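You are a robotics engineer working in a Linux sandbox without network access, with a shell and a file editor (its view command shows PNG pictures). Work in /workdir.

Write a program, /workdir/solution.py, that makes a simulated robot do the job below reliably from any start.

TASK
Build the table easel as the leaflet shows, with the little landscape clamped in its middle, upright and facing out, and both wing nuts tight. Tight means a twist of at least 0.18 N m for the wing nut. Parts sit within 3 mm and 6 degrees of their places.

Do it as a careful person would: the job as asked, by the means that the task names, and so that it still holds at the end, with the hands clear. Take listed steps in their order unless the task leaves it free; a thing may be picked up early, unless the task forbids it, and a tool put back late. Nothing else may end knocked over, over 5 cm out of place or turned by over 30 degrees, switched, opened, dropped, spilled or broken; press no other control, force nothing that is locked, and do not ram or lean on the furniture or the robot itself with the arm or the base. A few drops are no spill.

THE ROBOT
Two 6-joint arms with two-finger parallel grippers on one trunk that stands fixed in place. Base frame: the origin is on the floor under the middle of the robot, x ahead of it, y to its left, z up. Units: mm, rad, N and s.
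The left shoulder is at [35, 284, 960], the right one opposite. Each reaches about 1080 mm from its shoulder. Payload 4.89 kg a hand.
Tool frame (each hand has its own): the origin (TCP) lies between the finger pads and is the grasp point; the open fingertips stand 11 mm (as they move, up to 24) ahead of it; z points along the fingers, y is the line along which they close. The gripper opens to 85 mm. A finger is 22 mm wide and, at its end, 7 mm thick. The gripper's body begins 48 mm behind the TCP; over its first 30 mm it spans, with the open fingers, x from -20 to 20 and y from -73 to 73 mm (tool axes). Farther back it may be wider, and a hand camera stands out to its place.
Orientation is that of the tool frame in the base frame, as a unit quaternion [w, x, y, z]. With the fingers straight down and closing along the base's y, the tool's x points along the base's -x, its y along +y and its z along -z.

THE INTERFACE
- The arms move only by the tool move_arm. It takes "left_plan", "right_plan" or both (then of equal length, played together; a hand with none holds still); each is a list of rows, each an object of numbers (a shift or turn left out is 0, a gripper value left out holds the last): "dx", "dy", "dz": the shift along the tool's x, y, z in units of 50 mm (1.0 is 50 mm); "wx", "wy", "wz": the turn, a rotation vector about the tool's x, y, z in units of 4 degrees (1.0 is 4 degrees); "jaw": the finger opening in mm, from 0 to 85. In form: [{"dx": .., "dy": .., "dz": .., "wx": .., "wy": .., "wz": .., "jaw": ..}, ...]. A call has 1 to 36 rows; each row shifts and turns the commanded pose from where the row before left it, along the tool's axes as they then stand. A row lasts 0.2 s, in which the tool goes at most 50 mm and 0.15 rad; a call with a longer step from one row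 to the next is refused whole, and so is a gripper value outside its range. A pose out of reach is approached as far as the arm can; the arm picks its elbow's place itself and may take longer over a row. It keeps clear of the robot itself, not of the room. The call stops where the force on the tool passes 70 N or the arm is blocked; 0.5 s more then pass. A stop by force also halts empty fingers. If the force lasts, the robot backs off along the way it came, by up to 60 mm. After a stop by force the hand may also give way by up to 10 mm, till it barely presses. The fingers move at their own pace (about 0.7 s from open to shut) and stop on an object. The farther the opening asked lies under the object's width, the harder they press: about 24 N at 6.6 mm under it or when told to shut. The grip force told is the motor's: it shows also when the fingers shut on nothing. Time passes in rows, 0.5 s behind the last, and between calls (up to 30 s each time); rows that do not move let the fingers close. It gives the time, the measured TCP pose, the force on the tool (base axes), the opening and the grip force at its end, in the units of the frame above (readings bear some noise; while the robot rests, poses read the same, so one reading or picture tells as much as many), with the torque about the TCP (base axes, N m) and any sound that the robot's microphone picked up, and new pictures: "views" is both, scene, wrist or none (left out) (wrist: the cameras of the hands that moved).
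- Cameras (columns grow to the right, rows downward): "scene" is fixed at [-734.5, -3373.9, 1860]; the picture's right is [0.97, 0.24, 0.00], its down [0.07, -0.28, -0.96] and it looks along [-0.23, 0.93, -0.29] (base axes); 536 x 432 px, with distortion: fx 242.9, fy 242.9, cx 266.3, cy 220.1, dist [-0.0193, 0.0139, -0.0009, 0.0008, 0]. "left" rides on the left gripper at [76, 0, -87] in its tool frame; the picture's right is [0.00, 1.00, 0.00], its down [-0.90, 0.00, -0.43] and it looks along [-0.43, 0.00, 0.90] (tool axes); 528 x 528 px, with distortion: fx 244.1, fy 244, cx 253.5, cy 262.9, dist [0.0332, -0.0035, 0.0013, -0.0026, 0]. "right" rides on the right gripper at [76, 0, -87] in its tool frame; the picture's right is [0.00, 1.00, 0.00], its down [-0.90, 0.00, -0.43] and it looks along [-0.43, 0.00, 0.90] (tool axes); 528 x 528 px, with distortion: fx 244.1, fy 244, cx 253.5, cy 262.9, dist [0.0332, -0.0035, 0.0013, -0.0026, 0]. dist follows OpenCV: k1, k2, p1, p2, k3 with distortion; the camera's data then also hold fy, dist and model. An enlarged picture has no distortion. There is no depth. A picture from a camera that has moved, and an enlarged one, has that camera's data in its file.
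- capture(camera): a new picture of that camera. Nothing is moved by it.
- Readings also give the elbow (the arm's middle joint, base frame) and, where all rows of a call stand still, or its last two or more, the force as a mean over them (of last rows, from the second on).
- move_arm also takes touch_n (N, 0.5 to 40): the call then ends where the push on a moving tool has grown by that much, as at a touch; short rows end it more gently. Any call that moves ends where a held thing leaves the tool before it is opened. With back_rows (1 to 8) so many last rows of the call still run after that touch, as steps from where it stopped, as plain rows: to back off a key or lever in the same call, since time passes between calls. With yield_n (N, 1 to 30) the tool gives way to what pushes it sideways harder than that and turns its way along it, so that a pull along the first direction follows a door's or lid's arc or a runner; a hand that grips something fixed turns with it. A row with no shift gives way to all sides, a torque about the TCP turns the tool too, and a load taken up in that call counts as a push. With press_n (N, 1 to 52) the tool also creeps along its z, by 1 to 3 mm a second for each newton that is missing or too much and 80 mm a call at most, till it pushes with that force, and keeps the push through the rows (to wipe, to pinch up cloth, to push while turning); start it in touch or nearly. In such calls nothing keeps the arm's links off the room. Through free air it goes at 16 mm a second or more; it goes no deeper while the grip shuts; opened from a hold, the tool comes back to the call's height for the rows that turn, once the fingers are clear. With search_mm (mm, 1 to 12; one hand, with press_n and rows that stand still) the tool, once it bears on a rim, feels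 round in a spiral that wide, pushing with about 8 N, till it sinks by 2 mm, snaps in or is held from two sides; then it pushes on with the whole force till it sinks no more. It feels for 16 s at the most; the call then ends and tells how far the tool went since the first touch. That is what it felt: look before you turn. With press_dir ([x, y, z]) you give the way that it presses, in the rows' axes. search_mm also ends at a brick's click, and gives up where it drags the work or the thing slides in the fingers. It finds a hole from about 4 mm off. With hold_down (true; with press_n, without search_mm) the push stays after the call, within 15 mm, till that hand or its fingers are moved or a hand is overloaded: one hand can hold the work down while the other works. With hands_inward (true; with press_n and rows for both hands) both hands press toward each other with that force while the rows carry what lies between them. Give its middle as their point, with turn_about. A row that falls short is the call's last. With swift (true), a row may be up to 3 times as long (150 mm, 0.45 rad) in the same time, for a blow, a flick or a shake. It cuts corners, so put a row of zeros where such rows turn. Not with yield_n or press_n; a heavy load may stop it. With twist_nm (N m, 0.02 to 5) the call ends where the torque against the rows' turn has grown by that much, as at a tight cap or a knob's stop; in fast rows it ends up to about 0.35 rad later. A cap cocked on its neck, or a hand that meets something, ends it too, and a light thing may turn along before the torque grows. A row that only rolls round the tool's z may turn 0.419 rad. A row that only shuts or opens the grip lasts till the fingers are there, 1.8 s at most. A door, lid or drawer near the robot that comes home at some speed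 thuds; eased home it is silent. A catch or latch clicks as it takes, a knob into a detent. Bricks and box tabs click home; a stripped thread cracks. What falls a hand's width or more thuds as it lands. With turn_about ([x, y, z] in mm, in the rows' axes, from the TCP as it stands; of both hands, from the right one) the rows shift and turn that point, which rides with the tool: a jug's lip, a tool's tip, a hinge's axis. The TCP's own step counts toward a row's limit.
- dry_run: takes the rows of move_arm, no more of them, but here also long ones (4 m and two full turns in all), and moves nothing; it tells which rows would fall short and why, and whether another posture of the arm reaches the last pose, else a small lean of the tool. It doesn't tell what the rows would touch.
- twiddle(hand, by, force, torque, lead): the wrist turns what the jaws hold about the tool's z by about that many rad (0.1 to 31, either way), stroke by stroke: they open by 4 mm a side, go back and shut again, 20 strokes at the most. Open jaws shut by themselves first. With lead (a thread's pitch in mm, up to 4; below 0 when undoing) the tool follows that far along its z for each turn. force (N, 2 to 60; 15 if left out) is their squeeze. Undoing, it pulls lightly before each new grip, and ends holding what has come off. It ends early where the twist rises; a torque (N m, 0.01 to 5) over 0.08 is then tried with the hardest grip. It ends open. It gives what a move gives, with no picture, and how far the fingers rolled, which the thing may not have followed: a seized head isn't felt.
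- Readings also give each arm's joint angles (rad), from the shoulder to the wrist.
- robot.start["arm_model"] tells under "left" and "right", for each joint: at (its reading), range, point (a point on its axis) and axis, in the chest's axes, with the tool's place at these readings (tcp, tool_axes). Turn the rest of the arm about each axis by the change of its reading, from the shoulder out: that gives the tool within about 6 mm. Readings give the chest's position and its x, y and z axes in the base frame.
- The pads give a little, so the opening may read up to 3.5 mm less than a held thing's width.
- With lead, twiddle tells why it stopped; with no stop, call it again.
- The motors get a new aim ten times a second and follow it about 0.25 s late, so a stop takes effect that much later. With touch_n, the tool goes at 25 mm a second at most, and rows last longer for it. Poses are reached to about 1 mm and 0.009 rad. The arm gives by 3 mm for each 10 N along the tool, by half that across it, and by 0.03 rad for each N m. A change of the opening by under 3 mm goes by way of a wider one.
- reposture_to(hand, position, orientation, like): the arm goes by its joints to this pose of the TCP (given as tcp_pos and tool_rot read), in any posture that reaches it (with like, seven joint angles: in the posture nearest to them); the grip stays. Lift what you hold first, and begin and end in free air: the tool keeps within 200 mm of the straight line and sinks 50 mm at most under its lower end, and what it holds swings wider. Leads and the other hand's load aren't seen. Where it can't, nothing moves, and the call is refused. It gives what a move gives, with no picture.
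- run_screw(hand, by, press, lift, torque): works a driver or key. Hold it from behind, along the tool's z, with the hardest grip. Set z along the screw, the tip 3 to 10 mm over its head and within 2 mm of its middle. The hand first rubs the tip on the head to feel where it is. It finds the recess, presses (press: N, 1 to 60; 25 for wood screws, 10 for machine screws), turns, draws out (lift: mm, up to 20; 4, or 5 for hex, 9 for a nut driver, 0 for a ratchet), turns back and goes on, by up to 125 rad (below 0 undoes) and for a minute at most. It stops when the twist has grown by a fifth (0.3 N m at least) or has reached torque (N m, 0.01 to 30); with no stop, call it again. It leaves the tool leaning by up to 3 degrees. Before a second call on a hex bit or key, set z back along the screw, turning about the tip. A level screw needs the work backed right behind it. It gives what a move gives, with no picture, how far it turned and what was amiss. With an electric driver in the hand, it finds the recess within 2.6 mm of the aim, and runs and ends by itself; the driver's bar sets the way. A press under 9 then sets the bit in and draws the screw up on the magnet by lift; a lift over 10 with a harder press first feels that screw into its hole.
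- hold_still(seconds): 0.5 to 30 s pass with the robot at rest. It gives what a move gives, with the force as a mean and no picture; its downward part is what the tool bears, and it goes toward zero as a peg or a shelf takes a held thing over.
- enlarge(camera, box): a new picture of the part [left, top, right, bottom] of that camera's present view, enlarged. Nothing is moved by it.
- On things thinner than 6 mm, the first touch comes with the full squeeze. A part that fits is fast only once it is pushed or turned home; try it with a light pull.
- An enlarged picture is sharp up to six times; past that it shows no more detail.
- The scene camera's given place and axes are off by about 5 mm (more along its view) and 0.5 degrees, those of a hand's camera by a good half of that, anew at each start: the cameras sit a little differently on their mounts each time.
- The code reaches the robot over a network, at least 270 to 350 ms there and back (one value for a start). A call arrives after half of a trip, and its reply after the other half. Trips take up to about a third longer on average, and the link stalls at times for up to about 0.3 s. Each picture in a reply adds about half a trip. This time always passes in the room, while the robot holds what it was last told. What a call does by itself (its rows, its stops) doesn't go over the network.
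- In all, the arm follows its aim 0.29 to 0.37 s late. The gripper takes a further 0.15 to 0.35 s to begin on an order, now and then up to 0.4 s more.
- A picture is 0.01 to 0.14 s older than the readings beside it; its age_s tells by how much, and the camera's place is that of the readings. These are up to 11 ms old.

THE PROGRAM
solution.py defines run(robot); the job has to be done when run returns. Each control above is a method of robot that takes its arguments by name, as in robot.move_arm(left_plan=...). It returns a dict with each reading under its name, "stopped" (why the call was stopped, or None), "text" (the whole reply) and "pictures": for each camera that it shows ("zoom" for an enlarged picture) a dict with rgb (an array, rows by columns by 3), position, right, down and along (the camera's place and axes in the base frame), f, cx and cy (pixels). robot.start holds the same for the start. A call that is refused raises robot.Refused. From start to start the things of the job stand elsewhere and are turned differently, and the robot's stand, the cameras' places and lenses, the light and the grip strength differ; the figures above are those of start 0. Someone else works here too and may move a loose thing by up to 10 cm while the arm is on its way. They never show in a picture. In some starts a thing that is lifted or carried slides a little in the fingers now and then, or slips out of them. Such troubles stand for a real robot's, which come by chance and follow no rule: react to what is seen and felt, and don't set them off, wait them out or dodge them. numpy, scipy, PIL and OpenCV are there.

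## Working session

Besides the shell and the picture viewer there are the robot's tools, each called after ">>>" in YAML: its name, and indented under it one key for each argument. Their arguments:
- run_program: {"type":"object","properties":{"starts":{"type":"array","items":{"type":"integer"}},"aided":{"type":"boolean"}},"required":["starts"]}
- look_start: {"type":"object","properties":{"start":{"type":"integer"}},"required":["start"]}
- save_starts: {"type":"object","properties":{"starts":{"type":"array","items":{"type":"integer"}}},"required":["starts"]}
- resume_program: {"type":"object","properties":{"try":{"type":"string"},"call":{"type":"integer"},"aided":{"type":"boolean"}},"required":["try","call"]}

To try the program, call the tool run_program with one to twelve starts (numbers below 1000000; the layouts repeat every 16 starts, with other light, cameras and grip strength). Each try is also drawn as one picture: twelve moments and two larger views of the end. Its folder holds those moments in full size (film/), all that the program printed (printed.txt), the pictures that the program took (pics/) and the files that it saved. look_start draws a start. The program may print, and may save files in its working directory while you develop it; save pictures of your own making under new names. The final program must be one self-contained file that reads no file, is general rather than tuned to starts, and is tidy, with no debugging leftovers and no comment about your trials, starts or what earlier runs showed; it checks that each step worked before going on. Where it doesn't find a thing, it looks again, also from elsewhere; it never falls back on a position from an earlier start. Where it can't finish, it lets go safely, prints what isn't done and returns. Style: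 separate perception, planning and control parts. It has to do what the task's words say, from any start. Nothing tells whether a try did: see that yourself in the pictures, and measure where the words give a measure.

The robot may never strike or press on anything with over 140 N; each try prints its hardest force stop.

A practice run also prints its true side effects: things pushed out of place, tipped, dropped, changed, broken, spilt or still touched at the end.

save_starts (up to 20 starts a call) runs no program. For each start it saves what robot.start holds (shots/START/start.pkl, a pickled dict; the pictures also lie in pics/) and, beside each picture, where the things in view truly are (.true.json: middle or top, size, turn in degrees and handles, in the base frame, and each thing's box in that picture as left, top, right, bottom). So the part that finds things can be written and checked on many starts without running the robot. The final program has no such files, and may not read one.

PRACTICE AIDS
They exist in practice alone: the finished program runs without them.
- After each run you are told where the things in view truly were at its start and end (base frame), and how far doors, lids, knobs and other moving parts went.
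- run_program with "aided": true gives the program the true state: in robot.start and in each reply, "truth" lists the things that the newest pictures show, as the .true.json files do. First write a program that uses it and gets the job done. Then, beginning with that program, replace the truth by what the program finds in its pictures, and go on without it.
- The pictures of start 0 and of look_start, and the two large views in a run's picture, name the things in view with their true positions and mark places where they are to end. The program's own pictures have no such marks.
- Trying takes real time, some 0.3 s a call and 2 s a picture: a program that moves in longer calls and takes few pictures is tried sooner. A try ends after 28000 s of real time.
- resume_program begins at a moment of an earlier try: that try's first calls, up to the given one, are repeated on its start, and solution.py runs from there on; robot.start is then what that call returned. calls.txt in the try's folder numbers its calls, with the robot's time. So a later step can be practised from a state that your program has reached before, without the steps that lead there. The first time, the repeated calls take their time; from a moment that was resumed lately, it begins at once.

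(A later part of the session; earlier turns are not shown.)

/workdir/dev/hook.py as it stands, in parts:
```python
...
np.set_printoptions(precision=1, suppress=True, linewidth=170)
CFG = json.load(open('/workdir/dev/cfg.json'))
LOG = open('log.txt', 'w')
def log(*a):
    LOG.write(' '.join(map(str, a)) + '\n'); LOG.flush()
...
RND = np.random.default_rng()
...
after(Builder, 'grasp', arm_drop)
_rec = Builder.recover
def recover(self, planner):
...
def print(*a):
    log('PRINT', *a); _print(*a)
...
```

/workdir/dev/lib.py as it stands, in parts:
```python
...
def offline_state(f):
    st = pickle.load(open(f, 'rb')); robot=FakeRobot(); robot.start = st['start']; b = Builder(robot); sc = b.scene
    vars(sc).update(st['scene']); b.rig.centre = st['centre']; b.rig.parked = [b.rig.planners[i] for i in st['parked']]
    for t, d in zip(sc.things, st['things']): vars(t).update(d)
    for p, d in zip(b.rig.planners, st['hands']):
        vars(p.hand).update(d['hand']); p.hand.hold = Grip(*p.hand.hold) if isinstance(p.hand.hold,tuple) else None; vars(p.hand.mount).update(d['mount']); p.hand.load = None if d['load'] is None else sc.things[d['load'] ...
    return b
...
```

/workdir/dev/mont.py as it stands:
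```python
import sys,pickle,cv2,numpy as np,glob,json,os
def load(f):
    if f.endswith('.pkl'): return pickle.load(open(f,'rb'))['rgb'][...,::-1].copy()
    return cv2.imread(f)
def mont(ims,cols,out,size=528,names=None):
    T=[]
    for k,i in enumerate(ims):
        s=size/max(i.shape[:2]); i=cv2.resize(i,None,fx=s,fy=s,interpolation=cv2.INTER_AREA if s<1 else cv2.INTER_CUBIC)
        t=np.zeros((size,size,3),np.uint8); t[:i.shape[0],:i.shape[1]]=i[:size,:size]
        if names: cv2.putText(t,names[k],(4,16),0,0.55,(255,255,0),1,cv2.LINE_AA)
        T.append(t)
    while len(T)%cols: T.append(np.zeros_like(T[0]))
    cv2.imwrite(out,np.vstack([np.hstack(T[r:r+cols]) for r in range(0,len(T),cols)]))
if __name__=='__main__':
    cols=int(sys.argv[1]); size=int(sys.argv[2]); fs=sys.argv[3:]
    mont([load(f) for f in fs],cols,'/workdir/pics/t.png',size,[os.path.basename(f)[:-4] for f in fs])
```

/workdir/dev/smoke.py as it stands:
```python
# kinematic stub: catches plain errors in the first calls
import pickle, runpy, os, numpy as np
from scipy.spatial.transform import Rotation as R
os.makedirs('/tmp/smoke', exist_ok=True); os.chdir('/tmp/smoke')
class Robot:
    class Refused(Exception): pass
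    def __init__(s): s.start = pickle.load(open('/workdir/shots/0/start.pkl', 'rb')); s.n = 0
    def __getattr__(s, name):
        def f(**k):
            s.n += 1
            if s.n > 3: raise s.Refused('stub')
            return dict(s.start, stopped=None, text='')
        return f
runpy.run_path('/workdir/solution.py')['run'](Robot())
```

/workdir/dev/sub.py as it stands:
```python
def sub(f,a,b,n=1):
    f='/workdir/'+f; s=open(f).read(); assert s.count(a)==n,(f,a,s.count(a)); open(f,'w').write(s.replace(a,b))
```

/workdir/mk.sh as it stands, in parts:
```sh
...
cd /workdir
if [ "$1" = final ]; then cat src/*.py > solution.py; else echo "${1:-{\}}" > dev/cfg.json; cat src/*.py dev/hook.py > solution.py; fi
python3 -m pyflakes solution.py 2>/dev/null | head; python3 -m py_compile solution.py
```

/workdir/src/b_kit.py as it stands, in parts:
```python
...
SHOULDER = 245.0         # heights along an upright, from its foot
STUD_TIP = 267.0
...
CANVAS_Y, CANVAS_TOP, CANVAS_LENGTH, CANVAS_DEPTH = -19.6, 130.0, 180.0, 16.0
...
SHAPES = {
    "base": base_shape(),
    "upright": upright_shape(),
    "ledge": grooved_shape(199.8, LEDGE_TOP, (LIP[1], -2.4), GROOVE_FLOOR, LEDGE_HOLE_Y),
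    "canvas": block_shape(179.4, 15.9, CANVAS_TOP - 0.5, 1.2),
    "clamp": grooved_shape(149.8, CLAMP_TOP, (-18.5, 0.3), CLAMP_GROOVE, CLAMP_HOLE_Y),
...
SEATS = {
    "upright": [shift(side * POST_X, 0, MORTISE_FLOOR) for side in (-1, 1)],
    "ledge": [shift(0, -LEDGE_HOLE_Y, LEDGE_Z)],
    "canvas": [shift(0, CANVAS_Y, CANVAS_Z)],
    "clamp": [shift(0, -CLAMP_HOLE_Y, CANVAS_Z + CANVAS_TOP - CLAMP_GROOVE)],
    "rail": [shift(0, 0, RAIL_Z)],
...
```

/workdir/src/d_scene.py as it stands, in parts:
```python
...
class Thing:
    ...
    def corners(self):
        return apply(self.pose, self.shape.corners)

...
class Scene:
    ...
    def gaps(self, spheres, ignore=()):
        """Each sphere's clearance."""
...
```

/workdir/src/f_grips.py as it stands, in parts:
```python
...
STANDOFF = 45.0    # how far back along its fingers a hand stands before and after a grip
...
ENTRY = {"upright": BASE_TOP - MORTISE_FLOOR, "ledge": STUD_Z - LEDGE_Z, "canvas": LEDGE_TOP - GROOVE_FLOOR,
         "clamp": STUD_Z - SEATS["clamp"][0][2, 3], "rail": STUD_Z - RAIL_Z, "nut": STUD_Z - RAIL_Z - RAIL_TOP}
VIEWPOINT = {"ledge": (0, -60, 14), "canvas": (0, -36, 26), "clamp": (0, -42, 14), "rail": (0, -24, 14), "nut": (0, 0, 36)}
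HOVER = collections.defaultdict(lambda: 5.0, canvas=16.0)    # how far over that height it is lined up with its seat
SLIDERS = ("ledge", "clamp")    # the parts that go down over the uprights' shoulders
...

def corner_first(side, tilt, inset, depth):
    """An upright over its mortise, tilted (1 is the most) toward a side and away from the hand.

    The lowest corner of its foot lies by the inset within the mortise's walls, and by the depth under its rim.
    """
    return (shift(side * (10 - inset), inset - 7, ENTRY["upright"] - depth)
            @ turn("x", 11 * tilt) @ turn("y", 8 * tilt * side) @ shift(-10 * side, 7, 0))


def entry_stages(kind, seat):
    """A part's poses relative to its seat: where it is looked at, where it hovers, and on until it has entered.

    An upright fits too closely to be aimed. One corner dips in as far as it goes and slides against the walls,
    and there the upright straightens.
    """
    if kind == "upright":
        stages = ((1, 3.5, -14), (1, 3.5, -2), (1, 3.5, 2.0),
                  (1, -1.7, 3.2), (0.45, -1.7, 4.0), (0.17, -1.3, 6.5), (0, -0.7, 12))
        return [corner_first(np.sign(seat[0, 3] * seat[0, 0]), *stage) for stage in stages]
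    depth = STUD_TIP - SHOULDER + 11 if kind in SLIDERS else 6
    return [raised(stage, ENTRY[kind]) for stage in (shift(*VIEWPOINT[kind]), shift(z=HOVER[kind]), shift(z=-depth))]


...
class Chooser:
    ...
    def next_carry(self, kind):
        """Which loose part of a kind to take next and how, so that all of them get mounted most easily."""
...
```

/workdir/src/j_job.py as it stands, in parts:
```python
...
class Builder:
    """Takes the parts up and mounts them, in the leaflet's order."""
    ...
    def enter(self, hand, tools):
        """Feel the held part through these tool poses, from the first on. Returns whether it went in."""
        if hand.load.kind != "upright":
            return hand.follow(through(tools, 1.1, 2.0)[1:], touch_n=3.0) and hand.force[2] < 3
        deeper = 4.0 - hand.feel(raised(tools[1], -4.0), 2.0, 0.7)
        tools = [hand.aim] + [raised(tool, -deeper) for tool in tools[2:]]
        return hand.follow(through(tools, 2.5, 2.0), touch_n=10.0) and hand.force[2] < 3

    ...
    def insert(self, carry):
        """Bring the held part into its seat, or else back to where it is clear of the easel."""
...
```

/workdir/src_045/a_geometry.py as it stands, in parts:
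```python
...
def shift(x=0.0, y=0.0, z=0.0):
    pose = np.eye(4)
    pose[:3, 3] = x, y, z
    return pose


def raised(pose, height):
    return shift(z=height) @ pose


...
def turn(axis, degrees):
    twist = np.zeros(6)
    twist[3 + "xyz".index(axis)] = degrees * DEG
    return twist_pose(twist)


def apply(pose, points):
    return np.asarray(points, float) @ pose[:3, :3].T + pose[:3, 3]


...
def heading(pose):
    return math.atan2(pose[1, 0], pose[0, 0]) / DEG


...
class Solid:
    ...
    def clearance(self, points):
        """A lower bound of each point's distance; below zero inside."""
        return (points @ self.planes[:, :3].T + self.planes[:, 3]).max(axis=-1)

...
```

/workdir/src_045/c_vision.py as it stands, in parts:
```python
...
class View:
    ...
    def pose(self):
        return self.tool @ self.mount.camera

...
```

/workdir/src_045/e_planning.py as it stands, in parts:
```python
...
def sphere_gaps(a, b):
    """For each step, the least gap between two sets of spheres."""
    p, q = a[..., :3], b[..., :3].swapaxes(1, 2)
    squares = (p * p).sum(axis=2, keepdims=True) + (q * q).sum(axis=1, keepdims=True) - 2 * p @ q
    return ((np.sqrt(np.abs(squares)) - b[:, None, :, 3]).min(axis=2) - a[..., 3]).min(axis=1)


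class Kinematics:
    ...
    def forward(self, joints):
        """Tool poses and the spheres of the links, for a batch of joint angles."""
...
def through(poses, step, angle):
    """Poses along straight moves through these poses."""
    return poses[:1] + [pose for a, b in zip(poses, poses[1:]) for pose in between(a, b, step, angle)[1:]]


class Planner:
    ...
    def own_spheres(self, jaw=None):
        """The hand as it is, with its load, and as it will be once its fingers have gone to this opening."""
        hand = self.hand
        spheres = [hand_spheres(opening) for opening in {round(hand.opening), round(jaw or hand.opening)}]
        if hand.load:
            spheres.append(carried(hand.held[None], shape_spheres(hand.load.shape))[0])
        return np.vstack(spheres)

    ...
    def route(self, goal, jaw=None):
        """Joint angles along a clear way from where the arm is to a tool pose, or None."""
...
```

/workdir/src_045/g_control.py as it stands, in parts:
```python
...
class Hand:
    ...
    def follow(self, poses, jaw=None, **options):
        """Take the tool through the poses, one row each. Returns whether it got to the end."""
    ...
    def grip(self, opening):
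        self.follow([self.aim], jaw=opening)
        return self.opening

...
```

>>> resume_program:
  try: "043_start139"
  call: 133
  aided: true

```text
start 139: the program ran to its end; ended at 686 s after 115 calls; force stops 0; side effects: none; picture: runs/048_start139/film.png
truly, at the start (base frame, mm): easel base middle [449.0, -446.0, 741.0], turned -88.0 degrees; easel upright middle [401.0, -296.0, 727.0], turned -89.0 degrees; easel upright middle [460.0, -232.0, 727.0], turned -89.0 degrees; dark easel ledge middle [245.0, -440.0, 735.0], turned -88.0 degrees; little landscape middle [596.0, -621.0, 791.0], turned -80.0 degrees; pale easel clamp middle [458.0, -716.0, 732.0], turned -76.0 degrees; head rail middle [317.0, -714.0, 727.0], turned -104.0 degrees; wing nut middle [319.0, -595.0, 729.0], turned 161.0 degrees; wing nut middle [231.0, -733.0, 729.0], turned 144.0 degrees; fibre washer middle [289.0, -938.0, 739.0], turned -90.0 degrees; brass thumb nut middle [289.0, -886.0, 735.0], turned -90.0 degrees; fibre washer middle [289.0, -988.0, 739.0], turned -90.0 degrees; orange oil study middle [386.0, -928.0, 776.0], turned -90.0 degrees; fittings board middle [289.0, -913.0, 728.0], turned -90.0 degrees; brass thumb nut middle [289.0, -833.0, 735.0], turned -90.0 degrees; green oil study middle [422.0, -928.0, 776.0], turned -90.0 degrees
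truly, at the end (base frame, mm): easel base middle [452.0, -447.0, 741.0], turned -87.0 degrees; easel upright middle [449.0, -392.0, 859.0], turned -87.0 degrees; easel upright middle [455.0, -502.0, 859.0], turned 93.0 degrees; dark easel ledge middle [443.0, -448.0, 797.0], turned -87.0 degrees; little landscape middle [431.0, -448.0, 863.0], turned -87.0 degrees; pale easel clamp middle [458.0, -716.0, 732.0], turned -76.0 degrees; head rail middle [317.0, -714.0, 727.0], turned -104.0 degrees; wing nut middle [341.0, -635.0, 729.0], turned -178.0 degrees; wing nut middle [231.0, -733.0, 729.0], turned 144.0 degrees
The easel is built.
calls 248 cpu 57 real 182
```

```bash
cd /workdir && python3 - <<'E'
import sys; sys.path.insert(0,'/workdir/dev')
from sub import sub
sub('src/f_grips.py','''def corner_first(side, tilt, inset, depth):
    """An upright over its mortise, tilted (1 is the most) toward a side and away from the hand.

    The lowest corner of its foot lies by the inset within the mortise's walls, and by the depth under its rim.
    """
    return (shift(side * (10 - inset), inset - 7, ENTRY["upright"] - depth)
            @ turn("x", 11 * tilt) @ turn("y", 8 * tilt * side) @ shift(-10 * side, 7, 0))
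''','''def corner_first(kind, side, tilt, inset, depth):
    """A part over its mortise or groove, tilted (1 is the most) toward its front and toward a side (-1, 0 or 1).

    The lowest corner of its foot lies by the inset within its place, and by the depth under the rim.
    """
    x, y = -SHAPES[kind].solids[0].corners[0, :2]
    return (shift(side * (x - inset), inset - y, ENTRY[kind] - depth)
            @ turn("x", 11 * tilt) @ turn("y", 8 * tilt * side) @ shift(-x * side, y, 0))
''')
sub('src/f_grips.py','''    An upright fits too closely to be aimed. One corner dips in as far as it goes and slides against the walls,
    and there the upright straightens.
    """
    if kind == "upright":
        stages = ((1, 3.5, -14), (1, 3.5, -2), (1, 3.5, 2.0),
                  (1, -1.7, 3.2), (0.45, -1.7, 4.0), (0.17, -1.3, 6.5), (0, -0.7, 12))
        return [corner_first(np.sign(seat[0, 3] * seat[0, 0]), *stage) for stage in stages]
    depth = STUD_TIP - SHOULDER + 11 if kind in SLIDERS else 6
    return [raised(stage, ENTRY[kind]) for stage in (shift(*VIEWPOINT[kind]), shift(z=HOVER[kind]), shift(z=-depth))]
''','''    Some parts fit too closely to be aimed. One corner dips in as far as it goes and slides against the walls,
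    and there the part straightens.
    """
    dipping = ((1, 3.5, 2.0), (1, -1.7, 3.2), (0.45, -1.7, 4.0), (0.17, -1.3, 6.5))
    if kind == "upright":
        stages = ((1, 3.5, -14), (1, 3.5, -2), *dipping, (0, -0.7, 12))
        return [corner_first(kind, np.sign(seat[0, 3] * seat[0, 0]), *stage) for stage in stages]
    viewpoint = raised(shift(*VIEWPOINT[kind]), ENTRY[kind])
    if kind == "canvas":
        stages = ((1, 3.5, -HOVER[kind]), *dipping, (0, -0.3, 9))
        return [viewpoint] + [shift(y=-0.7) @ corner_first(kind, 0, *stage) for stage in stages]
    depth = STUD_TIP - SHOULDER + 11 if kind in SLIDERS else 6
    return [viewpoint, shift(z=ENTRY[kind] + HOVER[kind]), shift(z=ENTRY[kind] - depth)]
''')
sub('src/j_job.py','''        if hand.load.kind != "upright":
            return hand.follow(through(tools, 1.1''','''        if hand.load.kind not in ("upright", "canvas"):
            return hand.follow(through(tools, 1.1''')
sub('dev/hook.py','''_rec = Builder.recover''','''if CFG.get('bias'):
    _sight = Builder.sight; BIAS = RND.choice([-1, 1], 2) * CFG['bias']
    def sight(self, planner, seat):
        goal = _sight(self, planner, seat)
        if planner.hand.load.kind != 'canvas': return goal
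        log('BIAS', BIAS); return goal @ shift(y=BIAS[0]) @ turn('z', BIAS[1])
    Builder.sight = sight
_rec = Builder.recover''')
E
cat dev/p1.py; python3 - <<'E'
import sys; sys.path.insert(0,'/workdir/dev')
from lib import *
for k in 'upright','canvas': print(SHAPES[k].solids[0].corners[0])
for s in entry_stages('canvas',SEATS['canvas'][0]): print(apply(s,[(0,-8,0),(0,8,0)]).ravel())
E
```

```text
exec(open('/workdir/dev/lib.py').read())
NAMES={'base':'easel base','upright':'easel upright','ledge':'dark easel ledge','canvas':'little landscape','clamp':'pale easel clamp','rail':'head rail','nut':'wing nut','leaflet':'leaflet'}
cal=pickle.load(open('/workdir/data/cal.pkl','rb'))
import os
def scene_of(s):
    f=f'/workdir/data/scene{s}.pkl'
    sc=Scene(1000,1000)
    if not os.path.exists(f):
        d,m,w,z=load_survey(s); m.correction=cal[s][0]; base=cal[s][1]; m.table_colour=table_colour(w,base[:3,3],720)
        sc.table=base[2,3]; sc.base.pose=base
        lost=sc.find([t for t in sc.things if t.kind!='holder'],w,base[:3,3],520); sc.map_clutter(w)
        print('lost',[t.kind for t in lost],'leaflet',sc.leaflet.pose[:3,3],heading(sc.leaflet.pose),'canvas',heading(sc.canvas.pose))
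        pickle.dump((sc.table,[t.pose for t in sc.things],sc.clutter),open(f,'wb'))
    sc.table,poses,sc.clutter=pickle.load(open(f,'rb'))
    for t,p in zip(sc.things,poses): t.pose=p
    sc.mark_ground(); return sc
class R: pass
def rig(s,sc):
    r=R(); r.start=pickle.load(open(f'/workdir/shots/{s}/start.pkl','rb'))
    hands=[Hand(r,'left'),Hand(r,'right')]; hands[1].calibrated=True
    return [Planner(hands[0],hands[1],sc),Planner(hands[1],hands[0],sc)]
def play(s,flip=0,routes=False):
        sc=scene_of(s); pl=rig(s,sc); ch=Chooser(sc,pl); t0=time.time(); sc.face_out()
        sc.base.pose=sc.base.pose@turn('z',flip); out=f'{s} {flip}: '; worst=999
        for p in pl: p.hand.joints=p.PARKED; p.hand.aim=p.arm.tool(p.PARKED)
        for kind in ORDER:
            for k in range(6):
                if not any(t.seat is None for t in sc.of_kind(kind)): break
                th,c=ch.next_carry(kind)
                if c is None:
                    out+=kind[:3].upper()+' NONE | '; th.seat=sc.open_seats(kind)[0]; th.pose=sc.base.pose@th.seat; continue
                tool=th.pose@c.grip.pose; p=c.planner
                out+='%s %s %.1f t%.0f%s| '%(kind[:3],p.hand.side[0],c.cost,pose_slant(tool),' RELAY' if c.seat is None else '')
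                p.hand.calibrated=True
                goal=c.goal if c.seat is None else sc.base.pose@c.seat
                for q in (p.arm.solve(tool),p.arm.solve(goal@c.grip.pose)):
                    worst=min(worst,sphere_gaps(p.arm.spheres(q)[None],p.other.arm.spheres(p.PARKED)[None])[0])
                if routes:
                    t1=time.time(); p.other.joints=p.PARKED; p.other.aim=p.other.arm.tool(p.PARKED)
                    if p.route(tool@shift(z=-STANDOFF),round(c.grip.opening)) is None: out+='NOROUTE1 '
                    p.hand.aim=raised(tool,LIFT); p.hand.joints=p.arm.solve(p.hand.aim); th.pose=None
                    g=raised(goal,LIFT) if c.seat is None else goal@entry_stages(kind,c.seat)[0]
                    p.hand.load,p.hand.hold,p.hand.opening=th,c.grip,c.grip.width; r=p.route(g@c.grip.pose); p.hand.load,p.hand.opening=None,c.grip.opening
                    if r is None: out+='NOROUTE2 '
                    if time.time()-t1>6: out+='(%.0fs) '%(time.time()-t1)
                    p.hand.aim=ch.retreat(p,th,goal@c.grip.pose,c.grip.opening)[1]; p.hand.joints=p.arm.solve(p.hand.aim)
                sc.holder_empty|=th is sc.canvas
                th.pose,th.seat=goal,c.seat
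                if kind=='canvas' and c.seat is not None:
                    o=p.view_poses(th.middle,(300,380,460),(35,50),heading(th.pose)+np.array([-125,-90,-55,55,90,125])); o=sorted(o,key=lambda o:p.travel(o[1])); out+='[face %d %s] '%(len(o),o and p.route(o[0][0]) is not None)
        print(out,'other %.0f'%worst,round(time.time()-t0),flush=True)
if __name__=='__main__':
  for s in map(int,sys.argv[2:]): play(s,routes='r' in sys.argv[1],flip=180*('f' in sys.argv[1]))
[-10.    -6.95   0.  ]
[-89.7   -7.95   0.3 ]
[  0. -44.  40.   0. -28.  40.]
[ 0.   -5.2  29.99  0.   10.51 33.04]
[ 0.   -5.2  11.99  0.   10.51 15.04]
[  0.   -10.4   10.79   0.     5.31  13.84]
[  0.   -10.4   10.     0.     5.54  11.38]
[  0.   -10.     7.5    0.     5.99   8.02]
[ 0. -9.  5.  0.  7.  5.]
```

```bash
cd /workdir && python3 - <<'E'
import sys; sys.path.insert(0,'/workdir/dev')
from sub import sub
sub('src/f_grips.py','''    x, y = -SHAPES[kind].solids[0].corners[0, :2]
''','''    x, y = (10, 7) if kind == "upright" else (CANVAS_LENGTH / 2, CANVAS_DEPTH / 2)
''')
E
export OMP_NUM_THREADS=1; (python3 dev/p1.py x 0 1 2 3 4 5 6 7 > /tmp/a.txt 2>&1 & python3 dev/p1.py x 8 9 10 11 12 13 14 15 > /tmp/b.txt 2>&1; wait); cat /tmp/a.txt /tmp/b.txt | grep -oE '^[0-9]+|(can|CAN)[^|]*\|' | tr '\n' ' '; ./mk.sh '{"until":"canvas","bias":[1.2,0.4]}' && python3 dev/smoke.py | tail -1
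```

```text
0 can r 7.1 t15| 1 can r 2.4 t0| 2 can r 2.4 t0| 3 can r 2.4 t0| 4 can r 6.2 t0| 5 can r 6.1 t15 RELAY| can r 2.4 t0| 6 can r 5.3 t15| 7 can r 8.0 t15| 8 can r 2.4 t0| 9 can r 4.9 t30 RELAY| can r 2.4 t0| 10 can r 6.2 t15 RELAY| can l 2.4 t0| 11 can r 2.4 t0| 12 can l 7.9 t30 RELAY| can r 2.4 t0| 13 can r 4.9 t30 RELAY| can r 2.4 t0| calls 3 cpu 1 real 0
```

>>> run_program:
  starts: [194,195,196,197,200,206]
  aided: true

```text
start 194: the program ran to its end; ended at 493 s after 183 calls; force stops 0; side effects: none; picture: runs/049_start194/film.png
truly, at the start (base frame, mm): easel base middle [497.0, -467.0, 741.0], turned -89.0 degrees; easel upright middle [374.0, -327.0, 727.0], turned -89.0 degrees; easel upright middle [409.0, -229.0, 727.0], turned -85.0 degrees; dark easel ledge middle [338.0, -489.0, 735.0], turned -96.0 degrees; little landscape middle [541.0, -680.0, 791.0], turned -86.0 degrees; pale easel clamp middle [423.0, -675.0, 732.0], turned -90.0 degrees; head rail middle [304.0, -670.0, 727.0], turned 158.0 degrees; wing nut middle [294.0, -754.0, 729.0], turned 170.0 degrees; wing nut middle [471.0, -790.0, 729.0], turned -48.0 degrees; fibre washer middle [289.0, -938.0, 739.0], turned -90.0 degrees; brass thumb nut middle [289.0, -886.0, 735.0], turned -90.0 degrees; fibre washer middle [289.0, -988.0, 739.0], turned -90.0 degrees; fittings board middle [289.0, -913.0, 728.0], turned -90.0 degrees; orange oil study middle [386.0, -928.0, 776.0], turned -90.0 degrees; brass thumb nut middle [289.0, -833.0, 735.0], turned -90.0 degrees; green oil study middle [422.0, -928.0, 776.0], turned -90.0 degrees
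truly, at the end (base frame, mm): easel base middle [497.0, -467.0, 741.0], turned -88.0 degrees; easel upright middle [498.0, -522.0, 860.0], turned 92.0 degrees; easel upright middle [495.0, -412.0, 859.0], turned -88.0 degrees; dark easel ledge middle [489.0, -468.0, 797.0], turned -88.0 degrees; little landscape middle [476.0, -468.0, 863.0], turned -88.0 degrees; pale easel clamp middle [423.0, -675.0, 732.0], turned -90.0 degrees; head rail middle [304.0, -670.0, 727.0], turned 158.0 degrees; wing nut middle [294.0, -754.0, 729.0], turned 170.0 degrees; wing nut middle [471.0, -790.0, 729.0], turned -48.0 degrees
the ledge slipped out of the fingers
The easel is built.
calls 183 cpu 48 real 284

start 195: the program ran to its end; ended at 348 s after 123 calls; force stops 0; side effects: none; picture: runs/049_start195/film.png
truly, at the start (base frame, mm): easel base middle [541.0, -512.0, 741.0], turned 94.0 degrees; easel upright middle [406.0, -341.0, 727.0], turned -90.0 degrees; easel upright middle [364.0, -264.0, 727.0], turned -87.0 degrees; dark easel ledge middle [342.0, -492.0, 735.0], turned -100.0 degrees; little landscape middle [547.0, -777.0, 791.0], turned -72.0 degrees; pale easel clamp middle [437.0, -741.0, 732.0], turned -93.0 degrees; head rail middle [311.0, -695.0, 727.0], turned 86.0 degrees; wing nut middle [249.0, -798.0, 729.0], turned 80.0 degrees; wing nut middle [371.0, -705.0, 729.0], turned 122.0 degrees; brass thumb nut middle [289.0, -936.0, 735.0], turned -90.0 degrees; brass thumb nut middle [289.0, -883.0, 735.0], turned -90.0 degrees; fibre washer middle [289.0, -988.0, 739.0], turned -90.0 degrees; orange oil study middle [386.0, -978.0, 776.0], turned -90.0 degrees; fittings board middle [289.0, -963.0, 728.0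], turned -90.0 degrees; fibre washer middle [289.0, -1038.0, 739.0], turned -90.0 degrees; green oil study middle [422.0, -978.0, 776.0], turned -90.0 degrees
truly, at the end (base frame, mm): easel base middle [539.0, -511.0, 741.0], turned 95.0 degrees; easel upright middle [543.0, -566.0, 860.0], turned 95.0 degrees; easel upright middle [533.0, -457.0, 860.0], turned -85.0 degrees; dark easel ledge middle [530.0, -512.0, 797.0], turned -85.0 degrees; little landscape middle [517.0, -513.0, 862.0], turned -85.0 degrees; pale easel clamp middle [437.0, -741.0, 732.0], turned -93.0 degrees; head rail middle [311.0, -695.0, 727.0], turned 86.0 degrees; wing nut middle [249.0, -798.0, 729.0], turned 80.0 degrees; wing nut middle [371.0, -705.0, 729.0], turned 122.0 degrees
the right arm was stopped in row 4 (right hand): the arm was blocked; the commanded pose is now the measured one
The easel is built.
calls 123 cpu 38 real 225

start 196: the program ran to its end; ended at 373 s after 130 calls; force stops 0; side effects: none; picture: runs/049_start196/film.png
truly, at the start (base frame, mm): easel base middle [745.0, 93.0, 741.0], turned -142.0 degrees; easel upright middle [511.0, 83.0, 727.0], turned -46.0 degrees; easel upright middle [499.0, 175.0, 727.0], turned -43.0 degrees; dark easel ledge middle [643.0, -38.0, 735.0], turned -44.0 degrees; little landscape middle [899.0, -90.0, 791.0], turned -32.0 degrees; pale easel clamp middle [845.0, -157.0, 732.0], turned -51.0 degrees; head rail middle [761.0, -217.0, 727.0], turned -47.0 degrees; wing nut middle [912.0, -10.0, 729.0], turned 118.0 degrees; wing nut middle [685.0, -292.0, 729.0], turned 22.0 degrees; leaflet middle [868.0, 289.0, 853.0], turned -45.0 degrees; brass thumb nut middle [829.0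, -349.0, 735.0], turned -45.0 degrees; brass thumb nut middle [866.0, -386.0, 735.0], turned -45.0 degrees; fibre washer middle [903.0, -423.0, 739.0], turned -45.0 degrees; fittings board middle [885.0, -406.0, 728.0], turned -45.0 degrees; orange oil study middle [965.0, -348.0, 776.0], turned -45.0 degrees; fibre washer middle [939.0, -459.0, 739.0], turned -45.0 degrees
truly, at the end (base frame, mm): easel base middle [745.0, 94.0, 741.0], turned -142.0 degrees; easel upright middle [701.0, 61.0, 860.0], turned -142.0 degrees; easel upright middle [788.0, 129.0, 859.0], turned -142.0 degrees; dark easel ledge middle [740.0, 102.0, 797.0], turned -142.0 degrees; little landscape middle [732.0, 110.0, 863.0], turned -142.0 degrees; pale easel clamp middle [845.0, -157.0, 732.0], turned -51.0 degrees; head rail middle [761.0, -217.0, 727.0], turned -47.0 degrees; wing nut middle [912.0, -10.0, 729.0], turned 118.0 degrees; wing nut middle [685.0, -292.0, 729.0], turned 22.0 degrees
The easel is built.
calls 130 cpu 38 real 233

start 197: the program ran to its end; ended at 396 s after 153 calls; force stops 0; side effects: none; picture: runs/049_start197/film.png
truly, at the start (base frame, mm): easel base middle [696.0, 44.0, 741.0], turned -41.0 degrees; easel upright middle [503.0, 71.0, 727.0], turned -42.0 degrees; easel upright middle [509.0, 207.0, 727.0], turned -40.0 degrees; dark easel ledge middle [573.0, -97.0, 735.0], turned -56.0 degrees; little landscape middle [920.0, -102.0, 791.0], turned -56.0 degrees; pale easel clamp middle [813.0, -146.0, 732.0], turned -50.0 degrees; head rail middle [765.0, -248.0, 727.0], turned -59.0 degrees; wing nut middle [885.0, -262.0, 729.0], turned -13.0 degrees; wing nut middle [751.0, -329.0, 729.0], turned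 -16.0 degrees; leaflet middle [912.0, 263.0, 853.0], turned -47.0 degrees; brass thumb nut middle [829.0, -349.0, 735.0], turned -45.0 degrees
truly, at the end (base frame, mm): easel base middle [694.0, 43.0, 741.0], turned -41.0 degrees; easel upright middle [652.0, 79.0, 859.0], turned -41.0 degrees; easel upright middle [735.0, 7.0, 859.0], turned 139.0 degrees; dark easel ledge middle [688.0, 37.0, 797.0], turned -41.0 degrees; little landscape middle [680.0, 28.0, 863.0], turned -41.0 degrees; pale easel clamp middle [813.0, -146.0, 732.0], turned -50.0 degrees; head rail middle [765.0, -248.0, 727.0], turned -59.0 degrees; wing nut middle [885.0, -262.0, 729.0], turned -13.0 degrees; wing nut middle [751.0, -329.0, 729.0], turned -16.0 degrees
The easel is built.
calls 153 cpu 40 real 258

start 200: the program ran to its end; ended at 354 s after 133 calls; force stops 0; side effects: none; picture: runs/049_start200/film.png
truly, at the start (base frame, mm): easel base middle [524.0, -506.0, 741.0], turned -91.0 degrees; easel upright middle [448.0, -367.0, 727.0], turned -90.0 degrees; easel upright middle [481.0, -297.0, 727.0], turned -99.0 degrees; dark easel ledge middle [325.0, -508.0, 735.0], turned 108.0 degrees; little landscape middle [578.0, -719.0, 791.0], turned -89.0 degrees; pale easel clamp middle [474.0, -724.0, 732.0], turned 87.0 degrees; head rail middle [376.0, -763.0, 727.0], turned -99.0 degrees; wing nut middle [316.0, -820.0, 729.0], turned 18.0 degrees; wing nut middle [302.0, -720.0, 729.0], turned 124.0 degrees; brass thumb nut middle [339.0, -936.0, 735.0], turned -90.0 degrees; brass thumb nut middle [339.0, -883.0, 735.0], turned -90.0 degrees; fibre washer middle [339.0, -988.0, 739.0], turned -90.0 degrees; fittings board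 middle [339.0, -963.0, 728.0], turned -90.0 degrees; fibre washer middle [339.0, -1038.0, 739.0], turned -90.0 degrees; orange oil study middle [436.0, -978.0, 776.0], turned -90.0 degrees; green oil study middle [472.0, -978.0, 776.0], turned -90.0 degrees
truly, at the end (base frame, mm): easel base middle [522.0, -506.0, 741.0], turned -91.0 degrees; easel upright middle [520.0, -561.0, 860.0], turned 89.0 degrees; easel upright middle [522.0, -451.0, 860.0], turned -91.0 degrees; dark easel ledge middle [513.0, -506.0, 797.0], turned -91.0 degrees; little landscape middle [500.0, -506.0, 862.0], turned -91.0 degrees; pale easel clamp middle [474.0, -724.0, 732.0], turned 87.0 degrees; head rail middle [376.0, -763.0, 727.0], turned -99.0 degrees; wing nut middle [316.0, -820.0, 729.0], turned 18.0 degrees; wing nut middle [302.0, -720.0, 729.0], turned 124.0 degrees
The easel is built.
calls 133 cpu 35 real 229

start 206: the program ran to its end; ended at 418 s after 161 calls; force stops 0; side effects: none; picture: runs/049_start206/film.png
truly, at the start (base frame, mm): easel base middle [425.0, -508.0, 741.0], turned 104.0 degrees; easel upright middle [370.0, -347.0, 727.0], turned -90.0 degrees; easel upright middle [315.0, -295.0, 727.0], turned -91.0 degrees; dark easel ledge middle [262.0, -606.0, 735.0], turned -90.0 degrees; little landscape middle [484.0, -735.0, 791.0], turned -90.0 degrees; pale easel clamp middle [365.0, -787.0, 732.0], turned -116.0 degrees; head rail middle [548.0, -734.0, 727.0], turned 98.0 degrees; wing nut middle [188.0, -663.0, 729.0], turned 102.0 degrees; wing nut middle [183.0, -767.0, 729.0], turned -65.0 degrees; leaflet middle [725.0, -514.0, 853.0], turned -87.0 degrees; canvas holder middle [484.0, -735.0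, 730.0], turned -90.0 degrees
truly, at the end (base frame, mm): easel base middle [427.0, -510.0, 741.0], turned 104.0 degrees; easel upright middle [440.0, -563.0, 860.0], turned 104.0 degrees; easel upright middle [413.0, -456.0, 860.0], turned 104.0 degrees; dark easel ledge middle [419.0, -512.0, 797.0], turned -76.0 degrees; little landscape middle [406.0, -515.0, 862.0], turned -76.0 degrees; pale easel clamp middle [365.0, -787.0, 732.0], turned -116.0 degrees; head rail middle [548.0, -734.0, 727.0], turned 98.0 degrees; wing nut middle [188.0, -663.0, 729.0], turned 102.0 degrees; wing nut middle [183.0, -767.0, 729.0], turned -65.0 degrees
The easel is built.
calls 161 cpu 44 real 248
```

```bash
cd /workdir && tail -3 /tmp/b.txt | cut -c1-200; for s in 194 195 196 197 200 206; do echo "== $s"; sed -n '/> mount canvas/,$p' runs/049_start$s/log.txt | sed -n '/BIAS/,$p' | grep -E 'BIAS|touch_n|OFF' | sed "s/move_arm {'[a-z]*_plan'://; s/  */ /g" | cut -c1-130 | head -12; done; grep -B6 -A4 'was blocked' runs/049_start195/log.txt | cut -c1-220 | head -24
```

```text
            ~~~~~~~~~~~^^^
  File "<string>", line 20, in load_survey
FileNotFoundError: [Errno 2] No such file or directory: '/workdir/data/s14.pkl'
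== 194
BIAS [ 1.2 -0.4]
 #175 t472 32, 'touch_n': 2.0} tcp [ 456.5 -471.2 935.6] F [-0.5 0.2 0.5] T [-4. 0. 2.] gap 16.0 stopped in row 27 (right hand): T
 #176 t476 17, 'touch_n': 10.0} tcp [ 477.3 -470.5 929.6] F [-0.9 -0.2 -0.9] T [-8. 7. 8.] gap 16.0 
 #177 t479 11, 'touch_n': 5.0} tcp [ 476.7 -470. 925. ] F [-0.4 0.6 1. ] T [-13. 5. 6.] gap 16.0 stopped in row 8 (right hand): TO
 OFF canvas [-0.1 0.7 0.2]
== 195
BIAS [-1.2 -0.4]
 #115 t329 32, 'touch_n': 2.0} tcp [ 496.8 -513.8 935.5] F [-1.7 -0.9 -0.7] T [5. 8. 5.] gap 16.2 stopped in row 30 (right hand): 
 #116 t333 17, 'touch_n': 10.0} tcp [ 516.9 -512.1 930.4] F [-0.2 -0.3 -0.1] T [ 5. -6. 0.] gap 16.2 
 #117 t336 10, 'touch_n': 5.0} tcp [ 518.1 -511.6 926.3] F [0.3 0.1 0.1] T [-1. 0. -1.] gap 16.2 stopped in row 8 (right hand): TO
 OFF canvas [-0.5 -1.4 0.8]
== 196
BIAS [ 1.2 -0.4]
 #122 t351 32, 'touch_n': 2.0} tcp [720.7 126.2 935.4] F [-0.2 0.4 -0.2] T [ 2. -7. 2.] gap 16.1 stopped in row 30 (right hand): T
 #123 t355 17, 'touch_n': 10.0} tcp [733. 110.3 929.8] F [ 0.3 0.5 -0.1] T [10. 2. 8.] gap 16.1 
 #124 t358 9, 'touch_n': 5.0} tcp [733.9 110.8 925. ] F [-1. 0.4 1.1] T [11. 3. 16.] gap 16.1 stopped in row 9 (right hand): TOUCH
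 OFF canvas [ 0.2 1. -0.1]
== 197
BIAS [ 1.2 -0.4]
 #145 t374 33, 'touch_n': 2.0} tcp [667.3 11.9 937.1] F [-0.1 0.1 0.4] T [-3. -6. 2.] gap 16.0 stopped in row 31 (right hand): TOU
 #146 t378 17, 'touch_n': 10.0} tcp [680.9 28.2 931.1] F [-0.8 -1.2 0. ] T [-6. 7. 3.] gap 16.0 
 #147 t381 9, 'touch_n': 5.0} tcp [680.3 29. 927. ] F [-1.8 -0.3 1. ] T [-17. 6. 7.] gap 16.0 stopped in row 8 (right hand): TOUCH
 OFF canvas [-0.5 0.6 0.4]
== 200
BIAS [-1.2 -0.4]
 #116 t318 31, 'touch_n': 2.0} tcp [ 479.8 -506.4 936.7] F [-1.3 0.6 0.1] T [2. 2. 1.] gap 15.8 stopped in row 29 (right hand): TO
 #117 t322 17, 'touch_n': 10.0} tcp [ 500.2 -507. 929.5] F [ 0.6 0.5 -1.5] T [-3. -6. -1.] gap 15.8 
 #118 t325 8, 'touch_n': 5.0} tcp [ 501.1 -505.8 927.9] F [-0.5 0.7 1.5] T [-18. 1. -3.] gap 15.8 stopped in row 7 (right hand): T
 OFF canvas [-1.8 -1.8 0.3]
 #123 t333 10, 'touch_n': 5.0} tcp [ 498.5 -505.7 926.2] F [ 0.4 -0.7 1.3] T [ 0. -2. -1.] gap 32.4 
 #127 t340 9, 'touch_n': 5.0} tcp [ 500.9 -507.8 926.4] F [-0.1 1.1 1.2] T [3. 1. 0.] gap 16.1 stopped in row 6 (right hand): TOUC
 OFF canvas [ 0.3 -0.7 0.3]
== 206
BIAS [-1.2 -0.4]
 #144 t382 33, 'touch_n': 2.0} tcp [ 386.4 -521.8 933. ] F [-0.1 0.4 -1.2] T [0. 3. 4.] gap 15.9 stopped in row 29 (right hand): T
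 #145 t386 17, 'touch_n': 10.0} tcp [ 407.6 -516.4 927.7] F [ 0.6 0.2 -1.2] T [ 0. -1. -1.] gap 15.9 
 #146 t389 9, 'touch_n': 5.0} tcp [ 407.4 -516.2 924.1] F [ 0.4 -0.1 -0.2] T [ 2. -7. 1.] gap 15.9 stopped in row 8 (right hand): 
 OFF canvas [ 1.7 -1.5 0.2]
 #151 t398 10, 'touch_n': 5.0} tcp [ 404.9 -517.3 923.2] F [ 0.3 0.6 -0.4] T [1. 0. 0.] gap 32.0 
 #155 t404 9, 'touch_n': 5.0} tcp [ 407.7 -514.5 923.6] F [-0.8 0.1 0.7] T [ 1. -1. -4.] gap 15.8 stopped in row 8 (right hand): T
 OFF canvas [-0.1 -0.3 0.3]
      truth upright [546.0, -565.0, 859.0] yaw 95.0 tilt 0 foot 726.0
      truth upright [364.0, -264.0, 727.0] yaw -87.0 tilt 90 foot 720.0
STATE 49
> mount upright
< next_carry cpu 0 upright right cost 5.5 slant 45 open 36 lean 90 
> approach upright
  #50 t155 move_arm {'right_plan': 36}  tcp [ 642.5 -556.8  885.3] F [-0.6 -1.3  0.8] T [ 1. -1. -3.] gap 28.0 stopped in row 4 (right hand): the arm was blocked; the commanded pose is now the measured one 
     EXTRA {'the right wrist leant on something, up to 86 N': '', 'stops so far': 1, 'stopped in row 4 (right hand)': 'the arm was blocked; the commanded pose is now the measured one'}
  #51 t157 move_arm {'right_plan': 5}  tcp [ 603.8 -559.9  853.1] F [-0.4  0.4 -0.4] T [-4.  0.  3.] gap 28.0  
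     EXTRA {'the right wrist leant on something, up to 21 N': '', 'stops so far': 1}
PRINT the right arm was stopped in row 4 (right hand): the arm was blocked; the commanded pose is now the measured one
< next_carry cpu 0 upright right cost 5.5 slant 45 open 36 lean 90 
> approach upright
  #52 t166 move_arm {'right_plan': 36}  tcp [ 397.5 -283.5 1144.5] F [ 0.3 -0.2 -0.9] T [0. 1. 2.] gap 28.0  
     EXTRA {'the right wrist leant on something, up to 8 N': '', 'stops so far': 1}
```

```bash
cd /workdir && grep -E '^  #(4[0-9]|5[0-3]) ' runs/049_start195/log.txt | cut -c1-140; grep -c leant runs/*/log.txt | grep -v ':0'; cat > dev/t1.py <<'E'
from lib import *
b=offline_state('/workdir/runs/049_start195/state_49.pkl'); sc=b.scene
th,c=b.chooser.next_carry('upright'); pl=c.planner; h=pl.hand
print(h.aim, h.joints, 'leaflet',sc.leaflet.pose[:3,3],heading(sc.leaflet.pose),'wall',heading(sc.wall), 'table',sc.table)
r=pl.route(th.pose@c.grip.pose@shift(z=-STANDOFF),c.grip.opening)
P,tr,fo,wr=pl.arm.forward(r); cl=pl.clearance(r,pl.own_spheres())
for i in range(0,20,2): print(r[i],P[i][:3,3],P[i][:3,2],'%.0f'%cl[i],'wrist',sc.gaps(wr[i]).min().round(),sphere_gaps(wr[i:i+1],tr[i:i+1]).round(),(pl.STAND.clearance(wr[i][:,:3])-wr[i][:,3]).min().round())
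print(wr[6])
E
cd dev; python3 t1.py
```

```text
  #42 t137 move_arm {'right_plan': 2}  tcp [ 552.  -575.6  866.9] F [ 0.5 -0.1 -0.4] T [-2. -1. -3.] gap 19.9  
  #43 t140 move_arm {'right_plan': 12, 'touch_n': 2.0}  tcp [ 550.9 -574.9  863.2] F [-0.3  0.6  0.6] T [ 2.  0. -1.] gap 19.9 stopped in ro
  #44 t144 move_arm {'right_plan': 18, 'touch_n': 10.0}  tcp [ 565.3 -565.6  851.1] F [-0.2 -0.6 -0.8] T [-10.   8.  -1.] gap 19.9  
  #45 t146 move_arm {'right_plan': 7, 'touch_n': 8.0}  tcp [ 566.4 -563.5  828.7] F [-0.6 -0.7 -0.6] T [-13.   2.   3.] gap 19.9  
  #46 t149 move_arm {'right_plan': 9, 'touch_n': 5.0}  tcp [ 566.5 -563.3  825.6] F [-0.3  0.6  0.9] T [-5.  0.  2.] gap 19.9 stopped in row
  #47 t150 move_arm {'right_plan': 1} [28.0] tcp [ 566.4 -563.3  825.6] F [ 0.3 -0.3  0.2] T [ 1. -3. -1.] gap 28.0  
  #48 t152 move_arm {'right_plan': 6}  tcp [ 603.7 -560.1  851.7] F [0.4 0.1 0.1] T [ 4. -1.  2.] gap 28.0  
  #50 t155 move_arm {'right_plan': 36}  tcp [ 642.5 -556.8  885.3] F [-0.6 -1.3  0.8] T [ 1. -1. -3.] gap 28.0 stopped in row 4 (right hand)
  #51 t157 move_arm {'right_plan': 5}  tcp [ 603.8 -559.9  853.1] F [-0.4  0.4 -0.4] T [-4.  0.  3.] gap 28.0  
  #52 t166 move_arm {'right_plan': 36}  tcp [ 397.5 -283.5 1144.5] F [ 0.3 -0.2 -0.9] T [0. 1. 2.] gap 28.0  
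  #53 t170 move_arm {'right_plan': 14}  tcp [ 361.1 -261.9  778.5] F [-0.3  0.3  0.2] T [-3.  0.  1.] gap 28.0  
runs/023_start14/log.txt:1
runs/031_start3/log.txt:7
runs/049_start195/log.txt:6
[[   0.57    0.08   -0.81  603.52]
 [   0.05   -1.     -0.07 -560.39]
 [  -0.82    0.     -0.58  851.59]
 [   0.      0.      0.      1.  ]] [-0.35  0.86  1.15  1.1   1.92  2.88] leaflet [ 994.54 -969.    720.57] -90.16312818763112 wall -89.13958234933122 table 720.5663230742307
[-0.35  0.86  1.15  1.1   1.92  2.88] [ 603.52 -560.39  851.59] [-0.81 -0.07 -0.58] 26 wrist 130.0 [268.] 487.0
[-0.33  0.89  1.05  1.03  1.91  2.89] [ 623.06 -558.76  865.43] [-0.81 -0.07 -0.58] 46 wrist 130.0 [269.] 508.0
[-0.32  0.93  0.93  0.95  1.9   2.9 ] [ 642.61 -557.12  879.26] [-0.81 -0.07 -0.58] 63 wrist 129.0 [270.] 529.0
[-0.31  0.98  0.81  0.87  1.89  2.9 ] [ 662.15 -555.48  893.09] [-0.81 -0.07 -0.58] 60 wrist 128.0 [271.] 549.0
[-0.31  0.94  0.82  0.84  1.89  2.9 ] [ 655.18 -553.68  917.09] [-0.81 -0.07 -0.58] 59 wrist 126.0 [271.] 542.0
[-0.32  0.91  0.82  0.81  1.89  2.9 ] [ 648.21 -551.88  941.09] [-0.81 -0.07 -0.58] 58 wrist 124.0 [272.] 535.0
[-0.32  0.87  0.83  0.78  1.89  2.9 ] [ 641.24 -550.08  965.09] [-0.81 -0.07 -0.58] 56 wrist 123.0 [272.] 528.0
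[-0.32  0.84  0.82  0.74  1.89  2.9 ] [ 634.27 -548.28  989.09] [-0.81 -0.07 -0.58] 55 wrist 121.0 [273.] 521.0
[-0.32  0.81  0.81  0.71  1.9   2.9 ] [ 627.29 -546.48 1013.09] [-0.81 -0.07 -0.58] 53 wrist 119.0 [273.] 514.0
[-0.32  0.79  0.8   0.67  1.9   2.9 ] [ 620.32 -544.67 1037.09] [-0.81 -0.07 -0.58] 49 wrist 117.0 [274.] 507.0
[[ 755.42 -661.83 1112.09   46.  ]
 [ 770.77 -614.61 1112.09   46.  ]
 [ 786.12 -567.38 1112.09   46.  ]
 [ 801.48 -520.16 1112.09   46.  ]
 [ 789.92 -516.4  1127.98   46.  ]
 [ 813.04 -523.92 1096.2    46.  ]
 [ 836.16 -531.44 1064.43   46.  ]
 [ 859.29 -538.96 1032.65   46.  ]
 [ 875.57 -537.59 1044.18   45.  ]
 [ 830.79 -541.35 1012.47   45.  ]]
```

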